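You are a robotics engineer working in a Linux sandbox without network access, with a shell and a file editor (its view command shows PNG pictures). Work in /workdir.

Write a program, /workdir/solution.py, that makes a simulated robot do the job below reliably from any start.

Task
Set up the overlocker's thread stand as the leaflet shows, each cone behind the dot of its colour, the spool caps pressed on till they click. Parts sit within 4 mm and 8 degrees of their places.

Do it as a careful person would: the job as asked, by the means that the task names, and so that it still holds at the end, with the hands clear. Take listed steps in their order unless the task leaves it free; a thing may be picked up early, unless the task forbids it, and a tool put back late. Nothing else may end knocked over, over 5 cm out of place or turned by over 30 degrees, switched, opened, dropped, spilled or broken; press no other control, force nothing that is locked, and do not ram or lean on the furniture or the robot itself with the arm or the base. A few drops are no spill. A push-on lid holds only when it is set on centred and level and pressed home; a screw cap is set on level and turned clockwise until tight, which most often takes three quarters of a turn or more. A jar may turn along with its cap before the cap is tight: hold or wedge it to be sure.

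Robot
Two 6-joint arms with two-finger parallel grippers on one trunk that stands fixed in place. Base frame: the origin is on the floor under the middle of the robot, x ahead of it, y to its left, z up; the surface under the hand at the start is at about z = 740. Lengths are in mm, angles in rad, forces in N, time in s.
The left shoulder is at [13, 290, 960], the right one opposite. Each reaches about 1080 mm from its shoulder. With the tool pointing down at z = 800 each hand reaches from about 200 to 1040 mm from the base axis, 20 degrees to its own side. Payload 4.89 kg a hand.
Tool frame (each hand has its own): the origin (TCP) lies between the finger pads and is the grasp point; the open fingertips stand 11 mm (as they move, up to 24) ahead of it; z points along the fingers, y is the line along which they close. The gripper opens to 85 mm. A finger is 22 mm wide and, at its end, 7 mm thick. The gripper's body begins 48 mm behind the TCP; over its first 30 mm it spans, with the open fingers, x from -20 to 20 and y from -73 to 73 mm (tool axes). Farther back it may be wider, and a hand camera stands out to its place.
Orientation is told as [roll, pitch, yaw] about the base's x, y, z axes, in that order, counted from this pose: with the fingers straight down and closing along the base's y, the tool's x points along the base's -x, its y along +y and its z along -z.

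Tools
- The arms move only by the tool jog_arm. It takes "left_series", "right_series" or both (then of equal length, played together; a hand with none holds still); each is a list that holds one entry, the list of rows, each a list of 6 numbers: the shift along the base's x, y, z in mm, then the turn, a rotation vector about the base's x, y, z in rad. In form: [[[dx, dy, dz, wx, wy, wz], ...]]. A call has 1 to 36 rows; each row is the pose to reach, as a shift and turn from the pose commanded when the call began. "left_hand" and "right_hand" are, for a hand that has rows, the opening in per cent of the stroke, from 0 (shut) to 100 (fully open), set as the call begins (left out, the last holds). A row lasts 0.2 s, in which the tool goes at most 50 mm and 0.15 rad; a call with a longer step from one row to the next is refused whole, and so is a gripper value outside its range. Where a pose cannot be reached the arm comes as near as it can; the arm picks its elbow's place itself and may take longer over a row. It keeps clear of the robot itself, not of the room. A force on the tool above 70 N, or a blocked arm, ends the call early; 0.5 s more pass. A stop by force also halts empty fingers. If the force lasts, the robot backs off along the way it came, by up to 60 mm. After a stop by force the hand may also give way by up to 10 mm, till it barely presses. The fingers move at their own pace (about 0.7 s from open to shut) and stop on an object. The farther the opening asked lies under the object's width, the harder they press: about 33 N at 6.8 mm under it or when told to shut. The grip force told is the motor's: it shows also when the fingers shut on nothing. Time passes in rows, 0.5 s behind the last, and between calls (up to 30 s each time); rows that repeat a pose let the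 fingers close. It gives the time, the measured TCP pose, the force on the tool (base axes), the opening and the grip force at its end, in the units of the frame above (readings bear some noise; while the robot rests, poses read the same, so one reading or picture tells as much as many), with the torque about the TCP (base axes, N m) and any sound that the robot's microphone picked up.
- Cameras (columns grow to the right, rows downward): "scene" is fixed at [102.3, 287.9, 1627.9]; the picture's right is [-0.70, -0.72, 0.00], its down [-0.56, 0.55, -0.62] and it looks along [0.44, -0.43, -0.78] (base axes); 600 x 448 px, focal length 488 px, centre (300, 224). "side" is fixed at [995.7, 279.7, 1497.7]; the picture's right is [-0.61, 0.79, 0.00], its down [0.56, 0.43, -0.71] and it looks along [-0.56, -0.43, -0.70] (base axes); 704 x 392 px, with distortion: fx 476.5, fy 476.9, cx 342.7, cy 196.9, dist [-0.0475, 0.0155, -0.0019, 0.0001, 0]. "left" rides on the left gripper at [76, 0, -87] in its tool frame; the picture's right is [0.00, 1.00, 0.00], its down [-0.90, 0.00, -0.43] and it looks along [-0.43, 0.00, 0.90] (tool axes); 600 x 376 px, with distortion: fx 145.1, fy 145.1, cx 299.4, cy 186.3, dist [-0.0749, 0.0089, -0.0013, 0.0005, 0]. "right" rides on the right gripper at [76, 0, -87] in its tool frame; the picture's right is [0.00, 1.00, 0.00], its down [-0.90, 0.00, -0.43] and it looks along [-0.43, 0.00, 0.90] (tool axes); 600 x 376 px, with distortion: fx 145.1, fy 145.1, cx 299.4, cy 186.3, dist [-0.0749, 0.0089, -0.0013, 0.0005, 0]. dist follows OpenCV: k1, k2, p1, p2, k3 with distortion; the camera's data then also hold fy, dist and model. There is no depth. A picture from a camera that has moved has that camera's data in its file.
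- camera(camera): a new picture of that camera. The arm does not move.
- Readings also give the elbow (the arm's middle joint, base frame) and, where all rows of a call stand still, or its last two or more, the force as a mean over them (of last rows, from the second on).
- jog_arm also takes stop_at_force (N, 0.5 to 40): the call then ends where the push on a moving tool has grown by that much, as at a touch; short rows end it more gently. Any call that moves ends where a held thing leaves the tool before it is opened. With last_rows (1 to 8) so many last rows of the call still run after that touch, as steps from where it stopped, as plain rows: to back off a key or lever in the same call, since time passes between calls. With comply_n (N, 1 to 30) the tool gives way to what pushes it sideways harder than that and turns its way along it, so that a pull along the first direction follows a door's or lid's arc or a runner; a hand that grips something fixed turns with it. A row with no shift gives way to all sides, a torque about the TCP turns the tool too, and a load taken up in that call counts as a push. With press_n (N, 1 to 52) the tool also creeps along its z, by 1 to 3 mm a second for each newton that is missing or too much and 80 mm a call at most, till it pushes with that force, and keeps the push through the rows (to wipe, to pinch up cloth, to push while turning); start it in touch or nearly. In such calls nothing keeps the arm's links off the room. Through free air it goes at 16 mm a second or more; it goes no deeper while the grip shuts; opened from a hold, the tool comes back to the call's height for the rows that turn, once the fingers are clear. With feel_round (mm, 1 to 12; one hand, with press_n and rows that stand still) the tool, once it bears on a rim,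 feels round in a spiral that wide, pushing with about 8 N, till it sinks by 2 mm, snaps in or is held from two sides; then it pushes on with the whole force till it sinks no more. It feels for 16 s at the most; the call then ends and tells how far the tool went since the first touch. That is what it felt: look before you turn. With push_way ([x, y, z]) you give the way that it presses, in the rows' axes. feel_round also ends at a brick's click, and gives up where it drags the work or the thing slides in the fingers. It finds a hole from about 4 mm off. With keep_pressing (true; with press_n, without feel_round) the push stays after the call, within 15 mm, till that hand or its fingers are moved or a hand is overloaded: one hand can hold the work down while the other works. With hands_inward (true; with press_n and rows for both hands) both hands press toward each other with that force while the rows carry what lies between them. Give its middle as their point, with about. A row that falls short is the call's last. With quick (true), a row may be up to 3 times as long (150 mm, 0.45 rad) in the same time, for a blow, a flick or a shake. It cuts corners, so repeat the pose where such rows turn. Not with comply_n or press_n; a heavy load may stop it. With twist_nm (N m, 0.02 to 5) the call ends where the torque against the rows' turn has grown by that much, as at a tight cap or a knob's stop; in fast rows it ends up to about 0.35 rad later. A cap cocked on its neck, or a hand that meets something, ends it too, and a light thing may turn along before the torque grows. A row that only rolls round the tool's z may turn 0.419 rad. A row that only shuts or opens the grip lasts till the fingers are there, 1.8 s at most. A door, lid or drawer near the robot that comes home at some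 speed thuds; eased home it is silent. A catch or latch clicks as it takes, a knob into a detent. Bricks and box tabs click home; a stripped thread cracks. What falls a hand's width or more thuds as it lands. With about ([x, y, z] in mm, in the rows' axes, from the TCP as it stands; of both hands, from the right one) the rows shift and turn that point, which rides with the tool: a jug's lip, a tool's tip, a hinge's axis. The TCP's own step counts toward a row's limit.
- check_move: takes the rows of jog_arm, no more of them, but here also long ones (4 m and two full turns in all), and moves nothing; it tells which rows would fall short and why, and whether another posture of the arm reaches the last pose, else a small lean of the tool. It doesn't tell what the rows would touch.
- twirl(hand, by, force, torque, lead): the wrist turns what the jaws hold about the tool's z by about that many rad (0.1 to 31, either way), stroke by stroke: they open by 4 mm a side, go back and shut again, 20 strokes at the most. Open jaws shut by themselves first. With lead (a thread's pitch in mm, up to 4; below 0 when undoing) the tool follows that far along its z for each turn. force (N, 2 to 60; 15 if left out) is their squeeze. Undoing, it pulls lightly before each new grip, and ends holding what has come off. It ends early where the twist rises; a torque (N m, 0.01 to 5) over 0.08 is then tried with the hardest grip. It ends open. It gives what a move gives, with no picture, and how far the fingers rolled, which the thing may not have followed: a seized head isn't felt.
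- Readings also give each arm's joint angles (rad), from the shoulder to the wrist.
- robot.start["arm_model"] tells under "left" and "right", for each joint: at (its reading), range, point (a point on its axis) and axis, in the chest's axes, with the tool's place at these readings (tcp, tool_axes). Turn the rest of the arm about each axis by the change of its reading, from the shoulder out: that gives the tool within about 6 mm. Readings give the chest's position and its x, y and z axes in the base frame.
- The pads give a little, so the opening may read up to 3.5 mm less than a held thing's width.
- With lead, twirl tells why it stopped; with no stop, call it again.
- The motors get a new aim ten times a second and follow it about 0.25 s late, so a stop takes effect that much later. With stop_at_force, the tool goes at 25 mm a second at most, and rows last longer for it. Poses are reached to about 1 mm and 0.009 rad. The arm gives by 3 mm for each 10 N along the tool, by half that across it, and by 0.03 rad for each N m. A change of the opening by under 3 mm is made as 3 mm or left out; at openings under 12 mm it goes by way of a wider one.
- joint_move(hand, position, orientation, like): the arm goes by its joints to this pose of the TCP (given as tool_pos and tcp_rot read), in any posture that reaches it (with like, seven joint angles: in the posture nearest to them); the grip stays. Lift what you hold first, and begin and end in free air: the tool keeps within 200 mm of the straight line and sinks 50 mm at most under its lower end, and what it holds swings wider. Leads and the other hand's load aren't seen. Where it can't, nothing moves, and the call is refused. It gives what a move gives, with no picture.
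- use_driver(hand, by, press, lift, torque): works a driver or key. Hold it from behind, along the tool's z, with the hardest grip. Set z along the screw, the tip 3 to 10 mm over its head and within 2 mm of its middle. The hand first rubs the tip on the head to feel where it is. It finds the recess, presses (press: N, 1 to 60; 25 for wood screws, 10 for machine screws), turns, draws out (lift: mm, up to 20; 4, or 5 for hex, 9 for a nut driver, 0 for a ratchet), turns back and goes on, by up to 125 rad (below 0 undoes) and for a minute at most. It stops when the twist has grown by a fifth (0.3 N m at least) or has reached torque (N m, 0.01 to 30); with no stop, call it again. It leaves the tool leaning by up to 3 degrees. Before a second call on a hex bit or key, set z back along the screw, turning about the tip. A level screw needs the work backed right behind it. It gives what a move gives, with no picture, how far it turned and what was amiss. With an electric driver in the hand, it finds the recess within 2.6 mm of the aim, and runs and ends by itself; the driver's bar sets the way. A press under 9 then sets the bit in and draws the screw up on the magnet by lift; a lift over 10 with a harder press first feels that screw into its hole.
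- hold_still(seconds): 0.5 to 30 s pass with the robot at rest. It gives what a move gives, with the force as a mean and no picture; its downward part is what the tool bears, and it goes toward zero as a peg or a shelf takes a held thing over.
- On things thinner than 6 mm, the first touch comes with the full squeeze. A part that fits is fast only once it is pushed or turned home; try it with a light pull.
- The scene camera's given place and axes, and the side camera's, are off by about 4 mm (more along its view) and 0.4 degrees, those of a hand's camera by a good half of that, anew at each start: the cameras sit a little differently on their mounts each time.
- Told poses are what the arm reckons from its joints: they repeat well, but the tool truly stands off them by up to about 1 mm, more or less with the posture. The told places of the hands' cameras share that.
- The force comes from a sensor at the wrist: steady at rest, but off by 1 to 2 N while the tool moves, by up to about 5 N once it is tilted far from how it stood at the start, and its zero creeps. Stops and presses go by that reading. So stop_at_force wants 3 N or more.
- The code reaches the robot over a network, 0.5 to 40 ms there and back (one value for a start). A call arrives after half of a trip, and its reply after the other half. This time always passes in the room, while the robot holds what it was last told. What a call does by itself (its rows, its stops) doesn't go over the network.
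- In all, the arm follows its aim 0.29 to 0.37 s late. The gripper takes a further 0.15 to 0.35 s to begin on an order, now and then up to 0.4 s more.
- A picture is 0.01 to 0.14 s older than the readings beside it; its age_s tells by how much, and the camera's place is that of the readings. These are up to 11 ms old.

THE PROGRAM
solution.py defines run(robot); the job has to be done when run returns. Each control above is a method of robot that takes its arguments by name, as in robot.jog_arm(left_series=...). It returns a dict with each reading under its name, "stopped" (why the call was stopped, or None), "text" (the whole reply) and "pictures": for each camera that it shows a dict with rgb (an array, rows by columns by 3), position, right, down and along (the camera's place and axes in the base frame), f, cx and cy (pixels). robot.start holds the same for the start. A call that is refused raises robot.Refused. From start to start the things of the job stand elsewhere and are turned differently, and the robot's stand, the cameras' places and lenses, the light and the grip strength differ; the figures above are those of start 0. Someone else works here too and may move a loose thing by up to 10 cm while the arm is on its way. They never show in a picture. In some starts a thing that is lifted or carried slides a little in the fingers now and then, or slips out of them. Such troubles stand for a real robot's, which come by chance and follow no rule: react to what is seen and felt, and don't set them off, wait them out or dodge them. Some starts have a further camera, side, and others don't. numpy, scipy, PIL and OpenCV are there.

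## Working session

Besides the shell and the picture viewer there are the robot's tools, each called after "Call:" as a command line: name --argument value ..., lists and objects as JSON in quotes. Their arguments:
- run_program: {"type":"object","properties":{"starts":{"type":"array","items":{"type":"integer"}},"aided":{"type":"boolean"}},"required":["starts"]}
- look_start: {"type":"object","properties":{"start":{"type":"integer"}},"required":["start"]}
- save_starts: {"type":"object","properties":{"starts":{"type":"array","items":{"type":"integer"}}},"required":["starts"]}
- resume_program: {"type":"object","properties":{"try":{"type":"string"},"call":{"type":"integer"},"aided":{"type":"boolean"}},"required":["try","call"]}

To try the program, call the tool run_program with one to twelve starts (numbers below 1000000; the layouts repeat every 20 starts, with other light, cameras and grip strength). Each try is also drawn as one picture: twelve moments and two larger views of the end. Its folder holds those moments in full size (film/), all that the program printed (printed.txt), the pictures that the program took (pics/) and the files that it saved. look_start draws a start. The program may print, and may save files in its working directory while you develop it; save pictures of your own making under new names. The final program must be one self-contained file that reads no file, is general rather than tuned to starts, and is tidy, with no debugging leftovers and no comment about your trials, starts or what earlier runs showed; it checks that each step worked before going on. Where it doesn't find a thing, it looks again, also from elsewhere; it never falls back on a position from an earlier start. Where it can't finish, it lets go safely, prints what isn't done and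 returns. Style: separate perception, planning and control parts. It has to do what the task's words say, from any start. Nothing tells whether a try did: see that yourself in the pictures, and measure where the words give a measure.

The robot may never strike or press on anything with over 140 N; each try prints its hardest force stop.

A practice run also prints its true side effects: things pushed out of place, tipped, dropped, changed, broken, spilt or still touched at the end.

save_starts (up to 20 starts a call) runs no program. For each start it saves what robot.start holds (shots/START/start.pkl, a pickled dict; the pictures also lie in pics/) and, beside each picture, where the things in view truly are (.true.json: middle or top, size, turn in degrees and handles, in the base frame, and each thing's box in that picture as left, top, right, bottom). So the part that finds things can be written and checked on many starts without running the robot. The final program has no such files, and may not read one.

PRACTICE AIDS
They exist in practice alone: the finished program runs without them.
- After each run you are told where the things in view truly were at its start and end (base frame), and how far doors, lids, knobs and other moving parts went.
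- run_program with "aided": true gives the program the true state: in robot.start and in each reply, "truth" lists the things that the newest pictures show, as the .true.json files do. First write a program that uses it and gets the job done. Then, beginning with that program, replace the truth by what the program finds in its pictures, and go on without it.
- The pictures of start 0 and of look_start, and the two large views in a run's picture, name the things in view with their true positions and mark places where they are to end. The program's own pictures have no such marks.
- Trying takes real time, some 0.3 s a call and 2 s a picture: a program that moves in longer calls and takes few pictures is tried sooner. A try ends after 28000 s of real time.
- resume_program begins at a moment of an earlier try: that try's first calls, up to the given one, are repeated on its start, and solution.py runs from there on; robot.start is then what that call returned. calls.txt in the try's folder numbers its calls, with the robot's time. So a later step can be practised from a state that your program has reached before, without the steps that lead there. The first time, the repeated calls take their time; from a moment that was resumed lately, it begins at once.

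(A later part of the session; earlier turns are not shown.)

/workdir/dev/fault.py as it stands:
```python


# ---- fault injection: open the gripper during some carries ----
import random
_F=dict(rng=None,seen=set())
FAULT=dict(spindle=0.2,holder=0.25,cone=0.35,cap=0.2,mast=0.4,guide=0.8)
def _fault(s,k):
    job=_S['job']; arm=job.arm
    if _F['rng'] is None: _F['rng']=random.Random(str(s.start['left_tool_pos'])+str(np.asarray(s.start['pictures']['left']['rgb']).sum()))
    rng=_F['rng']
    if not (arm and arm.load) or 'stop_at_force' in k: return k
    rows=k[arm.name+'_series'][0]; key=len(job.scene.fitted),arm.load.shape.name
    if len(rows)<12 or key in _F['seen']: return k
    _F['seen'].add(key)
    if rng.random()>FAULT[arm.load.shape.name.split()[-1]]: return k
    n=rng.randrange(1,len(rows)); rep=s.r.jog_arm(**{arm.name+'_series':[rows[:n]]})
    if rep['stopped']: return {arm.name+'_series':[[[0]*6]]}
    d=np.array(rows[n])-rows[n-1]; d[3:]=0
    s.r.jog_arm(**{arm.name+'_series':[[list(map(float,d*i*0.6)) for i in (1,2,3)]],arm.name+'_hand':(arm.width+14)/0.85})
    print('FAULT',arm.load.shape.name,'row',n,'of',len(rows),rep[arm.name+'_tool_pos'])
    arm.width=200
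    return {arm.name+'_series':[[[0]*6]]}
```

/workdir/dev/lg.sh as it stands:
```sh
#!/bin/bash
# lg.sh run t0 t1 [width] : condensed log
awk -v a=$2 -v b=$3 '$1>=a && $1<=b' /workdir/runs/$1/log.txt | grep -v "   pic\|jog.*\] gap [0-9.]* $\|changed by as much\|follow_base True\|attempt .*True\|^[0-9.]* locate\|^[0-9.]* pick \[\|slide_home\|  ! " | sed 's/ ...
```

```bash
cd /workdir && dev/lg.sh 043_start606 925 1062 230; echo; dev/lg.sh 043_start608 190 410 230
```

```text
928.9 jog l 17 [795.2, 195.8, 943.5] [-0.002, -0.002, -1.555] F [1.1, 0.1, 0.5] gap 27.5 ['hardest press of base, trunk or arm so far: 79 N', 'stops so far: 1']
928.9 measure [mast@[795.3 195.4 824.7] ax[0 0 100] s0.65 (err [0.3 0.4 0.7] tilt 0)] -> True
932.2 jog l 12 [795.4, 195.8, 885.9] [-0.002, -0.002, -1.555] F [1.2, 0.7, -0.1] gap 27.5 ['hardest press of base, trunk or arm so far: 79 N', 'stops so far: 1']
932.2 measure [mast@[795.5 195.4 824.7] ax[0 0 100] s0.63 (err [0.5 0.4 0.7] tilt 0)] -> True
934.9 jog l 1 [795.3, 195.8, 886.1] [-0.002, -0.002, -1.555] F [1.4, 0.5, 0.3] gap 9.9 ['hardest press of base, trunk or arm so far: 79 N', 'stops so far: 1']
936.4 jog l 4 [795.4, 195.8, 917.0] [-0.002, -0.002, -1.555] F [0.5, 0.2, -0.2] gap 9.9 ['hardest press of base, trunk or arm so far: 79 N', 'stops so far: 1']
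936.4 PRINT FAULT mast row 13 of 17 [782.2, 26.3, 927.9]
942.0 jog l 1 [779.9, -1.9, 927.2] [-0.002, 0.001, -1.573] F [0.4, 0.6, 1.0] gap 23.5 ['hardest press of base, trunk or arm so far: 79 N', 'stops so far: 1']
942.0 PRINT mast at +0: the mast slipped out of the fingers
943.3 jog l 1 [780.0, -1.9, 927.2] [-0.002, 0.001, -1.573] F [0.6, 0.4, 0.8] gap 45.5 ['hardest press of base, trunk or arm so far: 79 N', 'stops so far: 1']
944.4 jog l 2 [780.0, -2.1, 938.1] [-0.002, 0.001, -1.573] F [0.5, 0.3, 0.3] gap 45.5 ['hardest press of base, trunk or arm so far: 79 N', 'stops so far: 1']
949.0 jog l 19 [824.2, 68.6, 952.6] [-0.002, -0.297, 0.002] F [0.9, 0.4, 1.3] gap 85.3 ['hardest press of base, trunk or arm so far: 79 N', 'stops so far: 1']
952.1 jog l 11 [844.5, -72.2, 953.2] [-0.002, -0.297, 0.002] F [0.7, 0.3, 1.1] gap 85.3 ['hardest press of base, trunk or arm so far: 79 N', 'stops so far: 1']
955.1 jog l 10 [776.2, -1.9, 950.2] [0.002, -0.003, -0.002] F [1.1, -0.3, 0.6] gap 85.3 ['hardest press of base, trunk or arm so far: 79 N', 'stops so far: 1']
955.1 find_pushed -> P[795.6 284.5 750.2] z[0 0 100] y[0 100 0]
955.1 find_strays -> [mast@[783.9 20.2 848.1] ax[0 0 100] s0.31 (err [2.9 0.2 0.1] tilt 0), mast@[913.3 -35. 783.4] ax[-31 86 40] s0.28 (err [132.3 -55. -64.6] tilt 0), mast@[905.9 -15.6 745.1] ax[11 -99 0] s0.22 (err [124.9 -35.6
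968.1 jog l 10 [799.7, 20.0, 959.6] [0.003, -0.602, -0.004] F [1.7, 1.4, 1.2] gap 60.3 ['hardest press of base, trunk or arm so far: 79 N', 'stops so far: 1']
973.6 jog l 23 [783.8, 4.6, 959.5] [0.0, -0.602, -1.566] F [2.4, 1.0, -0.1] gap 60.3 ['hardest press of base, trunk or arm so far: 79 N', 'stops so far: 1']
976.5 jog l 10 [783.5, -55.4, 931.0] [-0.005, 0.004, -1.569] F [0.1, 0.1, 0.7] gap 60.3 ['hardest press of base, trunk or arm so far: 79 N', 'stops so far: 1']
976.5 examine -> mast@[781.9 20.3 847.8] ax[0 0 100] s0.59 (err [0.9 0.3 -0.2] tilt 0)
982.1 jog l 21 [813.3, 38.2, 986.0] [0.003, 0.002, 0.518] F [0.7, 0.1, 0.1] gap 27.3 ['hardest press of base, trunk or arm so far: 79 N', 'stops so far: 1']
982.1 measure [mast@[781.9 19.5 848.1] ax[0 0 100] s0.17 (err [0.9 -0.5 0.1] tilt 0)] -> False
982.1 PRINT mast at +0: the mast is no longer there
983.6 jog l 1 [813.3, 38.1, 986.0] [0.003, 0.002, 0.518] F [0.6, 0.1, 0.2] gap 49.3 ['hardest press of base, trunk or arm so far: 79 N', 'stops so far: 1']
984.7 jog l 2 [813.4, 38.3, 995.6] [0.003, 0.002, 0.518] F [0.4, -0.5, 0.0] gap 49.3 ['hardest press of base, trunk or arm so far: 79 N', 'stops so far: 1']
988.5 jog l 12 [826.0, 89.3, 953.4] [0.002, -0.302, 0.004] F [0.7, 0.3, 1.0] gap 85.3 ['hardest press of base, trunk or arm so far: 79 N', 'stops so far: 1']
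991.6 jog l 11 [846.3, -50.6, 952.5] [-0.002, -0.298, -0.002] F [0.8, 0.4, 1.2] gap 85.3 ['hardest press of base, trunk or arm so far: 79 N', 'stops so far: 1']
994.5 jog l 10 [778.2, 19.8, 951.0] [-0.004, -0.003, -0.002] F [0.3, 0.2, 0.5] gap 85.3 ['hardest press of base, trunk or arm so far: 79 N', 'stops so far: 1']
994.5 find_pushed -> P[795.3 284.4 750.5] z[0 0 100] y[0 100 0]
994.5 find_strays -> [mast@[781.9 20.1 847.6] ax[0 0 100] s0.53 (err [0.9 0.1 -0.4] tilt 0), mast@[913.3 -34.2 783.2] ax[33 -85 -42] s0.32 (err [132.3 -54.2 -64.8] tilt 0), mast@[903.4 -11.3 745. ] ax[0 -100 0] s0.28 (err [122.4 -
1007.4 jog l 10 [797.5, 20.6, 958.9] [-0.001, -0.602, 0.004] F [1.3, 1.0, 1.0] gap 60.3 ['hardest press of base, trunk or arm so far: 79 N', 'stops so far: 1']
1012.9 jog l 23 [782.7, 3.9, 959.0] [0.005, -0.6, -1.572] F [2.6, 1.2, -0.2] gap 60.3 ['hardest press of base, trunk or arm so far: 79 N', 'stops so far: 1']
1015.8 jog l 10 [781.8, -56.0, 930.5] [0.002, 0.002, -1.568] F [1.1, 0.0, 0.6] gap 60.3 ['hardest press of base, trunk or arm so far: 79 N', 'stops so far: 1']
1015.8 examine -> mast@[781.9 20.3 847.3] ax[0 0 -100] s0.59 (err [0.9 0.3 -0.7] tilt 0)
1021.3 jog l 21 [812.8, 38.0, 984.9] [-0.002, -0.002, 0.518] F [0.5, -0.4, 0.2] gap 27.3 ['hardest press of base, trunk or arm so far: 79 N', 'stops so far: 1']
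1021.3 measure [mast@[782. 20.2 848. ] ax[0 0 100] s0.17 (err [1. 0.2 -0. ] tilt 0)] -> False
1021.3 PRINT mast at +0: the mast is no longer there
1023.0 jog l 1 [812.8, 38.0, 984.9] [-0.002, -0.002, 0.518] F [0.5, 0.1, 0.3] gap 49.3 ['hardest press of base, trunk or arm so far: 79 N', 'stops so far: 1']
1024.1 jog l 2 [812.4, 37.8, 995.5] [-0.002, -0.002, 0.518] F [1.1, -0.7, 0.5] gap 49.3 ['hardest press of base, trunk or arm so far: 79 N', 'stops so far: 1']
1027.9 jog l 12 [827.0, 90.2, 952.5] [0.0, -0.295, 0.005] F [1.2, 0.4, 0.9] gap 85.3 ['hardest press of base, trunk or arm so far: 79 N', 'stops so far: 1']
1031.0 jog l 11 [845.9, -50.4, 953.3] [-0.002, -0.303, -0.003] F [1.2, 0.6, 0.9] gap 85.3 ['hardest press of base, trunk or arm so far: 79 N', 'stops so far: 1']
1033.9 jog l 10 [778.1, 20.8, 951.1] [-0.005, -0.004, -0.002] F [1.1, 0.0, 0.3] gap 85.3 ['hardest press of base, trunk or arm so far: 79 N', 'stops so far: 1']
1033.9 find_pushed -> P[795.4 284.3 750.5] z[0 0 100] y[0 100 0]
1033.9 find_strays -> [mast@[783.5 18.6 848.1] ax[0 0 100] s0.41 (err [2.5 -1.4 0.1] tilt 0), mast@[914.7 -32.2 782.1] ax[29 -87 -39] s0.32 (err [133.7 -52.2 -65.9] tilt 0), mast@[903.6 -11.7 745. ] ax[-1 -100 0] s0.16 (err [122.6
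1046.0 jog l 10 [798.8, 18.4, 959.3] [0.0, -0.597, 0.002] F [0.8, 1.3, 1.7] gap 60.3 ['hardest press of base, trunk or arm so far: 79 N', 'stops so far: 1']
1051.5 jog l 23 [784.2, 2.8, 959.1] [0.0, -0.6, -1.569] F [2.9, 1.3, 0.6] gap 60.3 ['hardest press of base, trunk or arm so far: 79 N', 'stops so far: 1']
1054.4 jog l 10 [783.3, -56.9, 930.8] [0.004, 0.002, -1.569] F [0.7, 0.4, 1.1] gap 60.3 ['hardest press of base, trunk or arm so far: 79 N', 'stops so far: 1']
1054.4 examine -> mast@[781.9 20.1 847.2] ax[0 0 -100] s0.59 (err [0.9 0.1 -0.8] tilt 0)
1060.0 jog l 21 [813.4, 38.2, 985.6] [0.0, -0.002, 0.52] F [0.5, -0.6, 0.3] gap 27.3 ['hardest press of base, trunk or arm so far: 79 N', 'stops so far: 1']
1060.0 measure [mast@[782.3 19.6 848. ] ax[0 0 100] s0.17 (err [1.3 -0.4 0. ] tilt 0)] -> False
1060.0 PRINT mast at +0: the mast is no longer there
1061.5 jog l 1 [813.4, 38.1, 985.6] [0.0, -0.002, 0.52] F [0.2, -0.8, 0.4] gap 49.3 ['hardest press of base, trunk or arm so far: 79 N', 'stops so far: 1']

190.4 check_seated [spindle at +32] -> True
193.8 measure [spindle@[544.4 140.7 797. ] ax[0 0 100] s0.93 (err [-0.6 0.7 0. ] tilt 0)] -> True
193.8 to_seat -> Plan lean 0.00 above True w 10 give 3.5 spot None
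196.6 measure [spindle@[544.4 140.7 797. ] ax[0 0 100] s0.93 (err [-0.6 0.7 0. ] tilt 0)] -> True
199.7 measure [spindle@[544.4 140.7 797. ] ax[0 0 100] s0.93 (err [-0.6 0.7 0. ] tilt 0)] -> True
202.7 PRINT FAULT spindle row 1 of 21 [544.5, 140.8, 887.7]
205.5 PRINT spindle at +96: the spindle slipped out of the fingers
218.2 find_pushed -> P[543.8 185.6 749.4] z[0 0 100] y[0 100 0]
218.2 find_strays -> [spindle@[537.2 141. 796.1] ax[-16 1 99] s0.54 (err [-0.8 1. -0.9] tilt 10)]
238.4 examine -> spindle@[537.2 141.2 796. ] ax[-16 1 99] s0.52 (err [-0.8 1.2 -1. ] tilt 10)
242.2 measure [spindle@[541. 140.3 797.3] ax[0 0 100] s0.52 (err [3. 0.3 0.3] tilt 10)] -> True
242.2 to_seat -> Plan lean 0.00 above True w 10 give 3.5 spot None
245.4 measure [spindle@[541. 140.3 797.3] ax[0 0 100] s0.51 (err [3. 0.3 0.3] tilt 10)] -> True
247.7 PRINT spindle at +96: the fingers met something over the spindle
252.9 measure [spindle@[542.2 140.4 797.4] ax[0 0 100] s0.54 (err [4.2 0.4 0.4] tilt 10)] -> True
252.9 to_seat -> Plan lean 0.00 above True w 10 give 3.5 spot None
256.1 measure [spindle@[542.2 140.4 797.4] ax[0 0 100] s0.54 (err [4.2 0.4 0.4] tilt 10)] -> False
256.1 PRINT spindle at +96: the spindle is no longer there
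269.4 find_pushed -> P[543.8 185.6 749.5] z[0 0 100] y[0 100 0]
269.4 find_strays -> [spindle@[537.2 140.8 796.3] ax[-16 1 99] s0.54 (err [-0.8 0.8 -0.7] tilt 10)]
291.8 examine -> spindle@[537.3 141.1 795.9] ax[-16 1 99] s0.50 (err [-0.7 1.1 -1.1] tilt 10)
295.9 measure [spindle@[541. 140.4 797.5] ax[0 0 100] s0.47 (err [3. 0.4 0.5] tilt 10)] -> True
295.9 to_seat -> Plan lean 0.00 above True w 10 give 3.5 spot None
299.2 measure [spindle@[541. 140.4 797.5] ax[0 0 100] s0.46 (err [3. 0.4 0.5] tilt 10)] -> True
301.6 PRINT spindle at +96: the fingers met something over the spindle
306.7 measure [spindle@[541.8 139.9 797.5] ax[0 0 100] s0.57 (err [3.8 -0.1 0.5] tilt 10)] -> True
306.7 to_seat -> Plan lean 0.00 above True w 10 give 3.5 spot None
309.8 measure [spindle@[541.8 139.9 797.5] ax[0 0 100] s0.57 (err [3.8 -0.1 0.5] tilt 10)] -> False
309.8 PRINT spindle at +96: the spindle is no longer there
321.5 find_pushed -> P[543.8 185.6 749.6] z[0 0 100] y[0 100 0]
321.5 find_strays -> [spindle@[537.2 141.1 796.3] ax[-16 1 99] s0.52 (err [-0.8 1.1 -0.7] tilt 10), spindle@[388.7 5. 764. ] ax[25 -94 23] s0.19 (err [-98.3 63. -39. ] tilt 0)]
343.1 examine -> spindle@[537.3 141.6 795.9] ax[-16 0 99] s0.53 (err [-0.7 1.6 -1.1] tilt 10)
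347.0 measure [spindle@[543. 141. 797.6] ax[0 0 100] s0.36 (err [5. 1. 0.6] tilt 10)] -> True
347.0 to_seat -> Plan lean 0.00 above True w 10 give 3.5 spot None
350.2 measure [spindle@[540.7 140.3 797.6] ax[0 0 100] s0.34 (err [2.7 0.3 0.6] tilt 10)] -> True
353.9 PRINT spindle at +96: the fingers met something over the spindle
359.1 measure [spindle@[541.7 139.8 797.6] ax[0 0 100] s0.47 (err [3.7 -0.2 0.6] tilt 10)] -> True
359.1 to_seat -> Plan lean 0.00 above True w 10 give 3.5 spot None
362.2 measure [spindle@[541.7 139.8 797.6] ax[0 0 100] s0.47 (err [3.7 -0.2 0.6] tilt 10)] -> False
362.2 PRINT spindle at +96: the spindle is no longer there
373.9 find_pushed -> P[543.8 185.5 749.6] z[0 0 100] y[0 100 0]
373.9 find_strays -> [spindle@[537.2 141. 796. ] ax[-16 1 99] s0.52 (err [-0.8 1. -1. ] tilt 10), spindle@[388.9 4.5 764.1] ax[24 -94 22] s0.21 (err [-98.1 62.5 -38.9] tilt 0), spindle@[394.3 -10.2 772.1] ax[-3 -91 -41] s0.17 (err
396.4 examine -> spindle@[537. 141.1 795.9] ax[-16 1 99] s0.50 (err [-1. 1.1 -1.1] tilt 10)
400.4 measure [spindle@[541.1 140.5 797.6] ax[0 0 100] s0.47 (err [3.1 0.5 0.6] tilt 10)] -> True
400.4 to_seat -> Plan lean 0.00 above True w 10 give 3.5 spot None
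403.6 measure [spindle@[541.1 140.5 797.6] ax[0 0 100] s0.47 (err [3.1 0.5 0.6] tilt 10)] -> False
403.6 PRINT spindle at +96: the spindle is no longer there
```

```bash
cd /workdir && ls && wc -l src/*.py && cat build.sh
```

```text
build.sh
dev
pics
runs
shots
solution.py
src
start0
summ.py
tmp
   383 src/a_geometry.py
   416 src/b_view.py
   336 src/c_scene.py
   414 src/d_plan.py
   149 src/e_control.py
   597 src/f_job.py
  2295 total
#!/bin/bash
# build.sh [dev|fault|scen]  -> solution.py
cd /workdir; cat src/[a-f]_*.py > solution.py
[ -n "$1" ] && cat dev/hook.py >> solution.py
[ "$1" = fault ] && cat dev/fault.py >> solution.py
[ "$1" = scen ] && cat dev/scen.py >> solution.py
python -c "import ast;ast.parse(open('solution.py').read())" && wc -l solution.py
```

```bash
cd /workdir && cat src/c_scene.py
```

```text
TABLE_LEVEL = 740
SURE, PLAUSIBLE = 0.5, 0.36                 # ratings
LEVEL = (4, 4, 0.7, 0.002, 0.002, 0.05)     # the spread of a thing that stands on a known level
FREE = (5, 5, 4, 0.15, 0.15, 0.1)           # of one that may lean or lie
PIVOTING = (1, 1, 1, 0.05, 0.05, 0.03)      # of one that is held at one point
PERCHED = (1, 1, 3, 0.05, 0.05, 0.02)       # and of one that sits on a rod


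def all_round(count):
    return np.arange(count) * 2 * np.pi / count


def best_distinct(candidates, polish, count, threshold):
    """Polishes the leading candidates and keeps the best that are different things."""
    leading = []
    for candidate in candidates:
        if len(leading) < 2 * count + 6 and not any(
                candidate.distance(other) < 8 and angle_between(candidate.pose.axis, other.pose.axis) < 0.3
                for other in leading):
            leading.append(candidate)
    kept = []
    for thing in best_first(map(polish, leading)):
        if thing.score > threshold and not any(thing.overlaps(other) for other in kept):
            kept.append(thing)
    return kept[:count]


def cut_short(thing, views, others):
    """The match, rated down if it is a lying rod that is only a piece of some longer edge."""
    if thing.shape not in RODS or abs(thing.pose.axis[2]) > 0.9:
        return thing
    along = 0.6 * thing.shape.height * thing.pose.axis
    beyond = rate(thing, views, others, np.array([along, -along])).max()
    return Thing(thing.shape, thing.pose, thing.score - 2 * max(0, beyond - 0.6 * thing.score))


def find_base(view, middle, reach):
    stances = [resting(BASE, 0, yaw, TABLE_LEVEL + MAT_THICKNESS) for yaw in all_round(120)]
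    found = best_distinct(search(BASE, [view], stances, middle, reach, step=4),
                          lambda base: refine(base, [view], (5, 5, 5, 0.002, 0.002, 0.05)), 1, SURE)
    return found[0] if found else None


def find_pushed(thing, views, riders):
    """The pose of a base or rack that was pushed along with the things on it, or None."""
    def polish(candidate):
        motion = candidate.pose * thing.pose.inverse()
        return refine(candidate, views, LEVEL, [Thing(rider.shape, motion * rider.pose) for rider in riders])

    stances = [resting(thing.shape, 0, thing.pose.yaw + swing, thing.pose.p[2])
               for swing in np.arange(-0.8, 0.8, 0.05)]
    found = best_distinct(search(thing.shape, views, stances, thing.pose.p[:2], 160, step=4), polish, 1, SURE)
    return found[0].pose if found else None


def read_dots(base, views):
    """The colours of the base's dots, in the order of its slots."""
    dots = base.pose.apply([ring(3, BASE_HEIGHT, 8)[0] + [DOT_X, y, 0] for y in SLOTS])
    tints = sum(sample(view.tint * (view.clear[..., None] > 0), view.project(dots)).sum(1) for view in views)
    hues = np.arctan2(tints[:, 1], tints[:, 0])
    return max(itertools.permutations(COLOURS),
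               key=lambda order: sum(np.cos(hue - HUES[colour][0]) for hue, colour in zip(hues, order)))


def end_for_end(rod):
    return Thing(rod.shape, Pose(rod.top, rod.pose.R @ turn(np.pi * X)), rod.score)


def tip_first(spindle, views, others):
    """A fallen spindle, taken so that its tip is the darker end."""
    shade = []
    for rod in (spindle, end_for_end(spindle)):
        points = rod.pose.apply(line(86 * Z, 94 * Z, 2)[0])
        levels = np.concatenate([sample(view.level, view.project(points))[view.sees(points, others)]
                                 for view in views])
        shade.append(levels.mean() if len(levels) > 3 else np.nan)
    return end_for_end(spindle) if shade[1] < 0.85 * shade[0] else spindle


def in_hole(rod, foot, wide, views, others):
    """Measures a rod whose foot is in a hole; in a wide one it may lean against the rim."""
    straight = turn_between(rod.pose.axis, Z) @ rod.pose.R
    start = rod.laid(0, foot[2]) if rod.pose.axis[2] > 0.99 else Thing(rod.shape, Pose(foot, straight))
    upright = refine(start, views, LEVEL, others)
    if upright.score > 0.65 or not wide:
        return upright
    poses = [Pose(foot, turn(0.19 * turn(way * Z) @ X) @ straight) for way in all_round(12)]
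    leaning = max((refine(Thing(rod.shape, pose), views, PIVOTING, others, pivot=foot, reaches=(5, 3, 2))
                   for pose in poses), key=lambda fit: fit.score)
    clearly = leaning.score > max(upright.score + 0.1, PLAUSIBLE) and leaning.pose.axis[2] < 0.99
    return leaning if clearly else upright


class Scene:
    """What is known to be on the table."""

    def __init__(self, base):
        self.base, self.mat, self.rack = base, None, None
        self.level = base.pose.p[2]             # the top of the mat
        self.home = base.pose.p.copy()
        self.leaflet_x = self.home[0] + 115     # the leaflet leans back from no nearer than this
        self.loose = []
        self.fitted = []                        # (shape, pose on the base)
        self.phantoms = []                      # matches that turned out to be nothing

    def stand(self, pose=None):
        """The base and the parts fitted on it."""
        pose = pose or self.base.pose
        return [Thing(self.base.shape, pose), *[Thing(shape, pose * seat) for shape, seat in self.fitted]]

    def things(self, but=None):
        return [thing for thing in (*self.stand(), self.rack, *self.loose) if thing not in (None, but)]

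    @property
    def table(self):
        return self.level - MAT_THICKNESS

    def levels(self):
        return self.level, self.table, self.level + BASE_HEIGHT

    def ground(self, points):
        """The height of the table, mat, rack or base under each point."""
        heights = np.full(len(points), self.table if self.mat else self.level)
        for thing in filter(None, (self.mat, self.rack, self.base)):
            over = np.all(np.abs(thing.pose.local(points)[:, :2]) < thing.shape.high[:2], axis=1)
            heights[over] = thing.pose.p[2] + thing.shape.height
        return heights

    def settle(self, thing, views, others, seats=()):
        """Measures a loose thing; it is taken to rest squarely unless it clearly leans on something."""
        shape = thing.shape
        if shape in RODS and thing.pose.axis[2] > 0.96:
            for hole in (*seats, *self.rack_holes()):
                if np.linalg.norm((hole.p - thing.pose.p)[:2]) < 7:
                    return in_hole(thing, hole.p, hole not in seats, views, others)
            if thing.pose.axis[2] > 0.99:
                return refine(thing.laid(0, self.ground(thing.pose.p[None])[0]), views, LEVEL, others)
        free = self.out_of_base(refine(thing, views, FREE, others))
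        free.score -= 0.15 * (not self.leans(free, others))
        angle, skin = free.tilt, free.skin()
        rest = min((0, *shape.handling.rests) if shape.handling else (0,), key=lambda rest: abs(rest - angle))
        if abs(rest - angle) > 0.35:
            return free
        levels = [*np.unique(self.ground(skin)), *[seat.p[2] for seat in seats if rest == 0]]
        level = min(levels, key=lambda z: abs(z - skin[:, 2].min()))
        square = self.out_of_base(refine(free.laid(rest, level), views, LEVEL, others, reaches=(3, 2, 1.5)))
        return square if square.score > free.score - 0.04 else free

    def out_of_base(self, thing):
        """The match shifted out of the base's flank or, if it lies deep within the base, rated down."""
        points = self.base.pose.local(thing.skin())
        sunk = points[np.all(np.abs(points) < BASE.high - 5 * Z, axis=1)]
        if len(sunk) == 0:
            return thing
        ways = np.array([X, -X, Y, -Y])
        depths = np.abs(ways) @ BASE.high - (sunk @ ways.T).min(0)
        if depths.min() > 6:
            return Thing(thing.shape, thing.pose, thing.score - 0.3)
        shift = depths.min() * self.base.pose.R @ ways[depths.argmin()]
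        return Thing(thing.shape, thing.pose.shifted(shift), thing.score)

    def leans(self, thing, others):
        """Whether the thing lies across an edge or against another thing, and is not sunk in the ground."""
        skin = thing.skin()[::3]
        heights = skin[:, 2] - self.ground(skin)
        if thing.pose.axis[2] < 0.98 and (heights < -2.5).mean() > 0.08:
            return False
        if np.ptp(skin[:, 2] - heights) > 5 and heights.min() < 3:
            return True
        return any(other.shape.encloses(other.pose.local(skin - drop * Z)).any()
                   for other in others if other not in (self.base, self.rack) for drop in (0, 3))

    def find(self, shape, views, stances, count, step=3.0):
        """Up to so many things of that shape that are not known yet."""
        others = self.things()
        candidates = search(shape, views, stances, self.home[:2] - [60, 0], (240, 620), others, step)
        return best_distinct(candidates, lambda thing: self.settle(thing, views, others), count,
                             0.42 if shape.round else PLAUSIBLE)

    def standing(self, shape, yaws=(0,)):
        return [resting(shape, 0, yaw, self.level) for yaw in yaws]

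    def find_rack(self, views):
        """Finds the rack and the rods in it; tells whether it did."""
        self.rack, self.loose = None, []
        for self.rack in self.find(RACK, views, self.standing(RACK, all_round(90)[:45]), 1, step=4):
            self.loose = self.rods_in_rack(views)
        return self.rack is not None

    def find_mat(self, views):
        stances = [resting(MAT, 0, yaw, self.table) for yaw in np.arange(-0.2, 0.21, 0.02)]
        fits = [refine(match, views, (4, 4, 0.1, 0.0002, 0.0002, 0.02), self.things())
                for match in search(MAT, views, stances, self.home[:2], 150, step=4, count=6)]
        self.mat = max(fits, key=lambda mat: mat.score)
        self.leaflet_x = self.mat.skin()[:, 0].max() + 20

    def take_stock(self, views):
        """Finds the rack, the mat and the parts that stand on it or half off its edge."""
        self.find_rack(views)
        self.find_mat(views)
        for shape in CONES.values():
            self.loose += self.find(shape, views, self.standing(shape), 1)
        self.loose += self.find(GUIDE, views, self.standing(GUIDE, all_round(120)), 1)
        for shape in (HOLDER, CAP):
            astride = [resting(shape, 0.33, yaw, self.table) for yaw in all_round(4)]
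            beside = resting(shape, 0, 0, self.table)
            self.loose += self.find(shape, views, [*self.standing(shape), *astride, beside], 4)

    def rods_in_rack(self, views):
        others = self.things()
        pairs = [[refine(Thing(shape, hole), views, (1, 1, 0.7, 0.002, 0.002, 0.01), others, reaches=(2, 1.5))
                  for shape in RODS] for hole in self.rack_holes()]
        tallest = max(pairs, key=lambda pair: pair[1].score - pair[0].score)
        return [pair[1] if pair is tallest else pair[0] for pair in pairs]

    def rack_holes(self):
        return [self.rack.pose * Pose((0, y, 0)) for y in RACK_HOLES] if self.rack else []

    def postures(self, shape):
        """The ways in which a part may have come to rest, over the origin."""
        stances = [resting(shape, angle, yaw, level) for angle in (0, *shape.handling.rests)
                   for yaw in all_round(1 if shape.round and angle in (0, np.pi) else int(24 + shape.radius))
                   for level in self.levels()]
        if shape in RODS:
            stances += [resting(shape, np.pi / 2 + slope, yaw, self.level)
                        for slope in (-0.6, -0.4, -0.2, 0.2, 0.4, 0.6) for yaw in all_round(72)]
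        return stances

    def perches(self, seats):
        """Poses in the seats, part way down to them and on top of the stand's rods."""
        tops = [thing.top for thing in self.stand() if thing.shape in RODS]
        return [*seats, *[seat.shifted(height * Z) for seat in seats for height in (12, 24)],
                *[Pose(top - depth * Z, self.base.pose.R) for top in tops for depth in (0, 7)]]

    def behind_cones(self):
        """Poses of a guide that has fallen between the cones and the mast, where it is half hidden."""
        return [self.base.pose * resting(GUIDE, roll, yaw, BASE_HEIGHT).shifted((MAST_X - 16) * X)
                for roll in all_round(12)[:8] for yaw in (0, np.pi)]

    def judge(self, match, views, bare, others, seats):
        """The match settled, and rated by the bare views, which lack the edges of the known things."""
        thing = cut_short(self.settle(match, bare, others, seats), bare, others)
        if thing.shape is CAP and any(np.linalg.norm(thing.pose.p - seat.p) < 8 for seat in seats):
            fit = refine(thing, views, PERCHED, others)     # a cap shares its outline with its cone's rim
            return Thing(CAP, fit.pose, (fit.score + thing.score) / 2)
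        if thing.shape is GUIDE:    # its eyes cannot be hidden inside a cone
            thing.score -= 0.05 * sum(other.shape.contains(other.pose.local(thing.skin())).sum() > 6
                                      for other in others if other.shape.round)
        return thing

    def find_strays(self, shape, views, middle, reach, seats):
        """The best matches for a part that may stand, lie, lean or sit in any of the seats."""
        others = self.things()
        bare = [view.without([self.mat, *others]) for view in views]
        near, far = np.clip([middle[0] - reach[0], middle[0] + reach[0]], *self.mat.pose.p[0] + [-200, 215])
        found = search(shape, bare, self.postures(shape), ((near + far) / 2, middle[1]),
                       ((far - near) / 2, reach[1]), others, count=320)
        if shape in RODS:
            found += [self.settle(Thing(shape, hole), bare, others, seats)
                      for hole in (*seats, *self.rack_holes())]
        else:
            found += [refine(Thing(shape, perch), bare, PERCHED, others) for perch in self.perches(seats)]
        if shape is GUIDE:
            found += [snapped_to(Thing(shape, pose), bare, FREE, others) for pose in self.behind_cones()]

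        def polish(match):
            thing = self.judge(match, views, bare, others, seats)
            thing.score -= 0.15 * sum(map(thing.overlaps, self.phantoms))
            return thing

        return [thing for thing in best_distinct(best_first(found), polish, 4, 0.15)
                if not any(map(thing.overlaps, self.loose))]

    def examine(self, part, views, seats):
        """The part in the posture that close views from several sides agree on best."""
        shape, others = part.shape, self.things(but=part)
        bare = [view.without([self.mat, *others]) for view in views]
        rotations = [part.pose.R, part.pose.R @ turn(np.pi * (Z if shape is GUIDE else X))]
        if shape is GUIDE:
            rotations += [rotation @ turn(roll * Y) for rotation in rotations for roll in all_round(12)[1:]]
        elif shape not in RODS:
            rotations += [turn(yaw * Z) @ turn(angle * Y) for angle in (0, 0.5, *shape.handling.rests)
                          for yaw in all_round(12 if 0 < angle < np.pi else 1)]
        waist = shape.handling.waist * Z
        starts = [Thing(shape, Pose(part.pose.apply(waist) - rotation @ waist, rotation))
                  for rotation in rotations]
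        fits = best_first(refine(start, bare, FREE, others, reaches=(5, 3, 2)) for start in starts)
        fits = best_first(self.judge(fit, views, bare, others, seats) for fit in (part, *fits[:8]))
        best, chance = fits[0], np.random.default_rng(0)
        for _ in range(4):      # a part that leans on something may be in any posture
            if shape in RODS or best.score > 0.6:
                break
            fits = best_first(self.judge(snapped_to(start, bare, FREE, others), views, bare, others, seats)
                              for start in starts)
            best = best_first([best, fits[0]])[0]
            starts = [jolted(fit, chance) for fit in (part, best, *fits[:4]) for _ in range(4)]
        return tip_first(best, bare, others) if shape is SPINDLE and abs(best.pose.axis[2]) < 0.9 else best

    def follow_base(self, views, load=None):
        """Measures the base anew; tells whether it was found about where it was."""
        others = [*self.things()[1:], *filter(None, [load])]
        base = refine(self.base, views, (2, 2, 0.3, 0.001, 0.001, 0.01), others)
        if base.score < PLAUSIBLE or base.distance(self.base) > 4:
            return False
        self.base = base
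        return True

    def find_pushed_base(self, views):
        pose = find_pushed(self.base, views, self.stand()[1:])
        self.base.pose = pose or self.base.pose
        return pose is not None

    def find_pushed_rack(self, views):
        rods = [thing for thing in self.loose
                if any(np.linalg.norm(thing.pose.p - hole.p) < 6 for hole in self.rack_holes())]
        pose = self.rack and find_pushed(self.rack, views, rods)
        if pose:
            motion = pose * self.rack.pose.inverse()
            for thing in (self.rack, *rods):
                thing.pose = motion * thing.pose


def measure_load(view, load, others):
    """The held part as the picture shows it; it may have slid down, which does not show on a rod."""
    shape = load.shape
    slides = np.zeros(1) if shape in RODS else np.arange(-2, shape.height - shape.handling.lowest)
    scores = rate(load, [view], others, -slides[:, None] * Z) - 0.005 * np.abs(slides)
    slid = Thing(shape, load.pose.shifted(-slides[scores.argmax()] * Z))
    closing = view.tool.R[:, 1]
    across = unit(np.cross(closing, Z))
    pitch = 0.005 if angle_between(view.tool.axis, -Z) < 0.5 else 0.03
    fitted = refine(slid, [view], (0.4, 0.15, 1.5, 0.002, pitch, 0.002), others,
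                    np.c_[across, closing, np.cross(across, closing)], view.tool.apply(12 * Z), (3, 2, 1.5))
    return fitted if fitted.score > 0.3 else load
```

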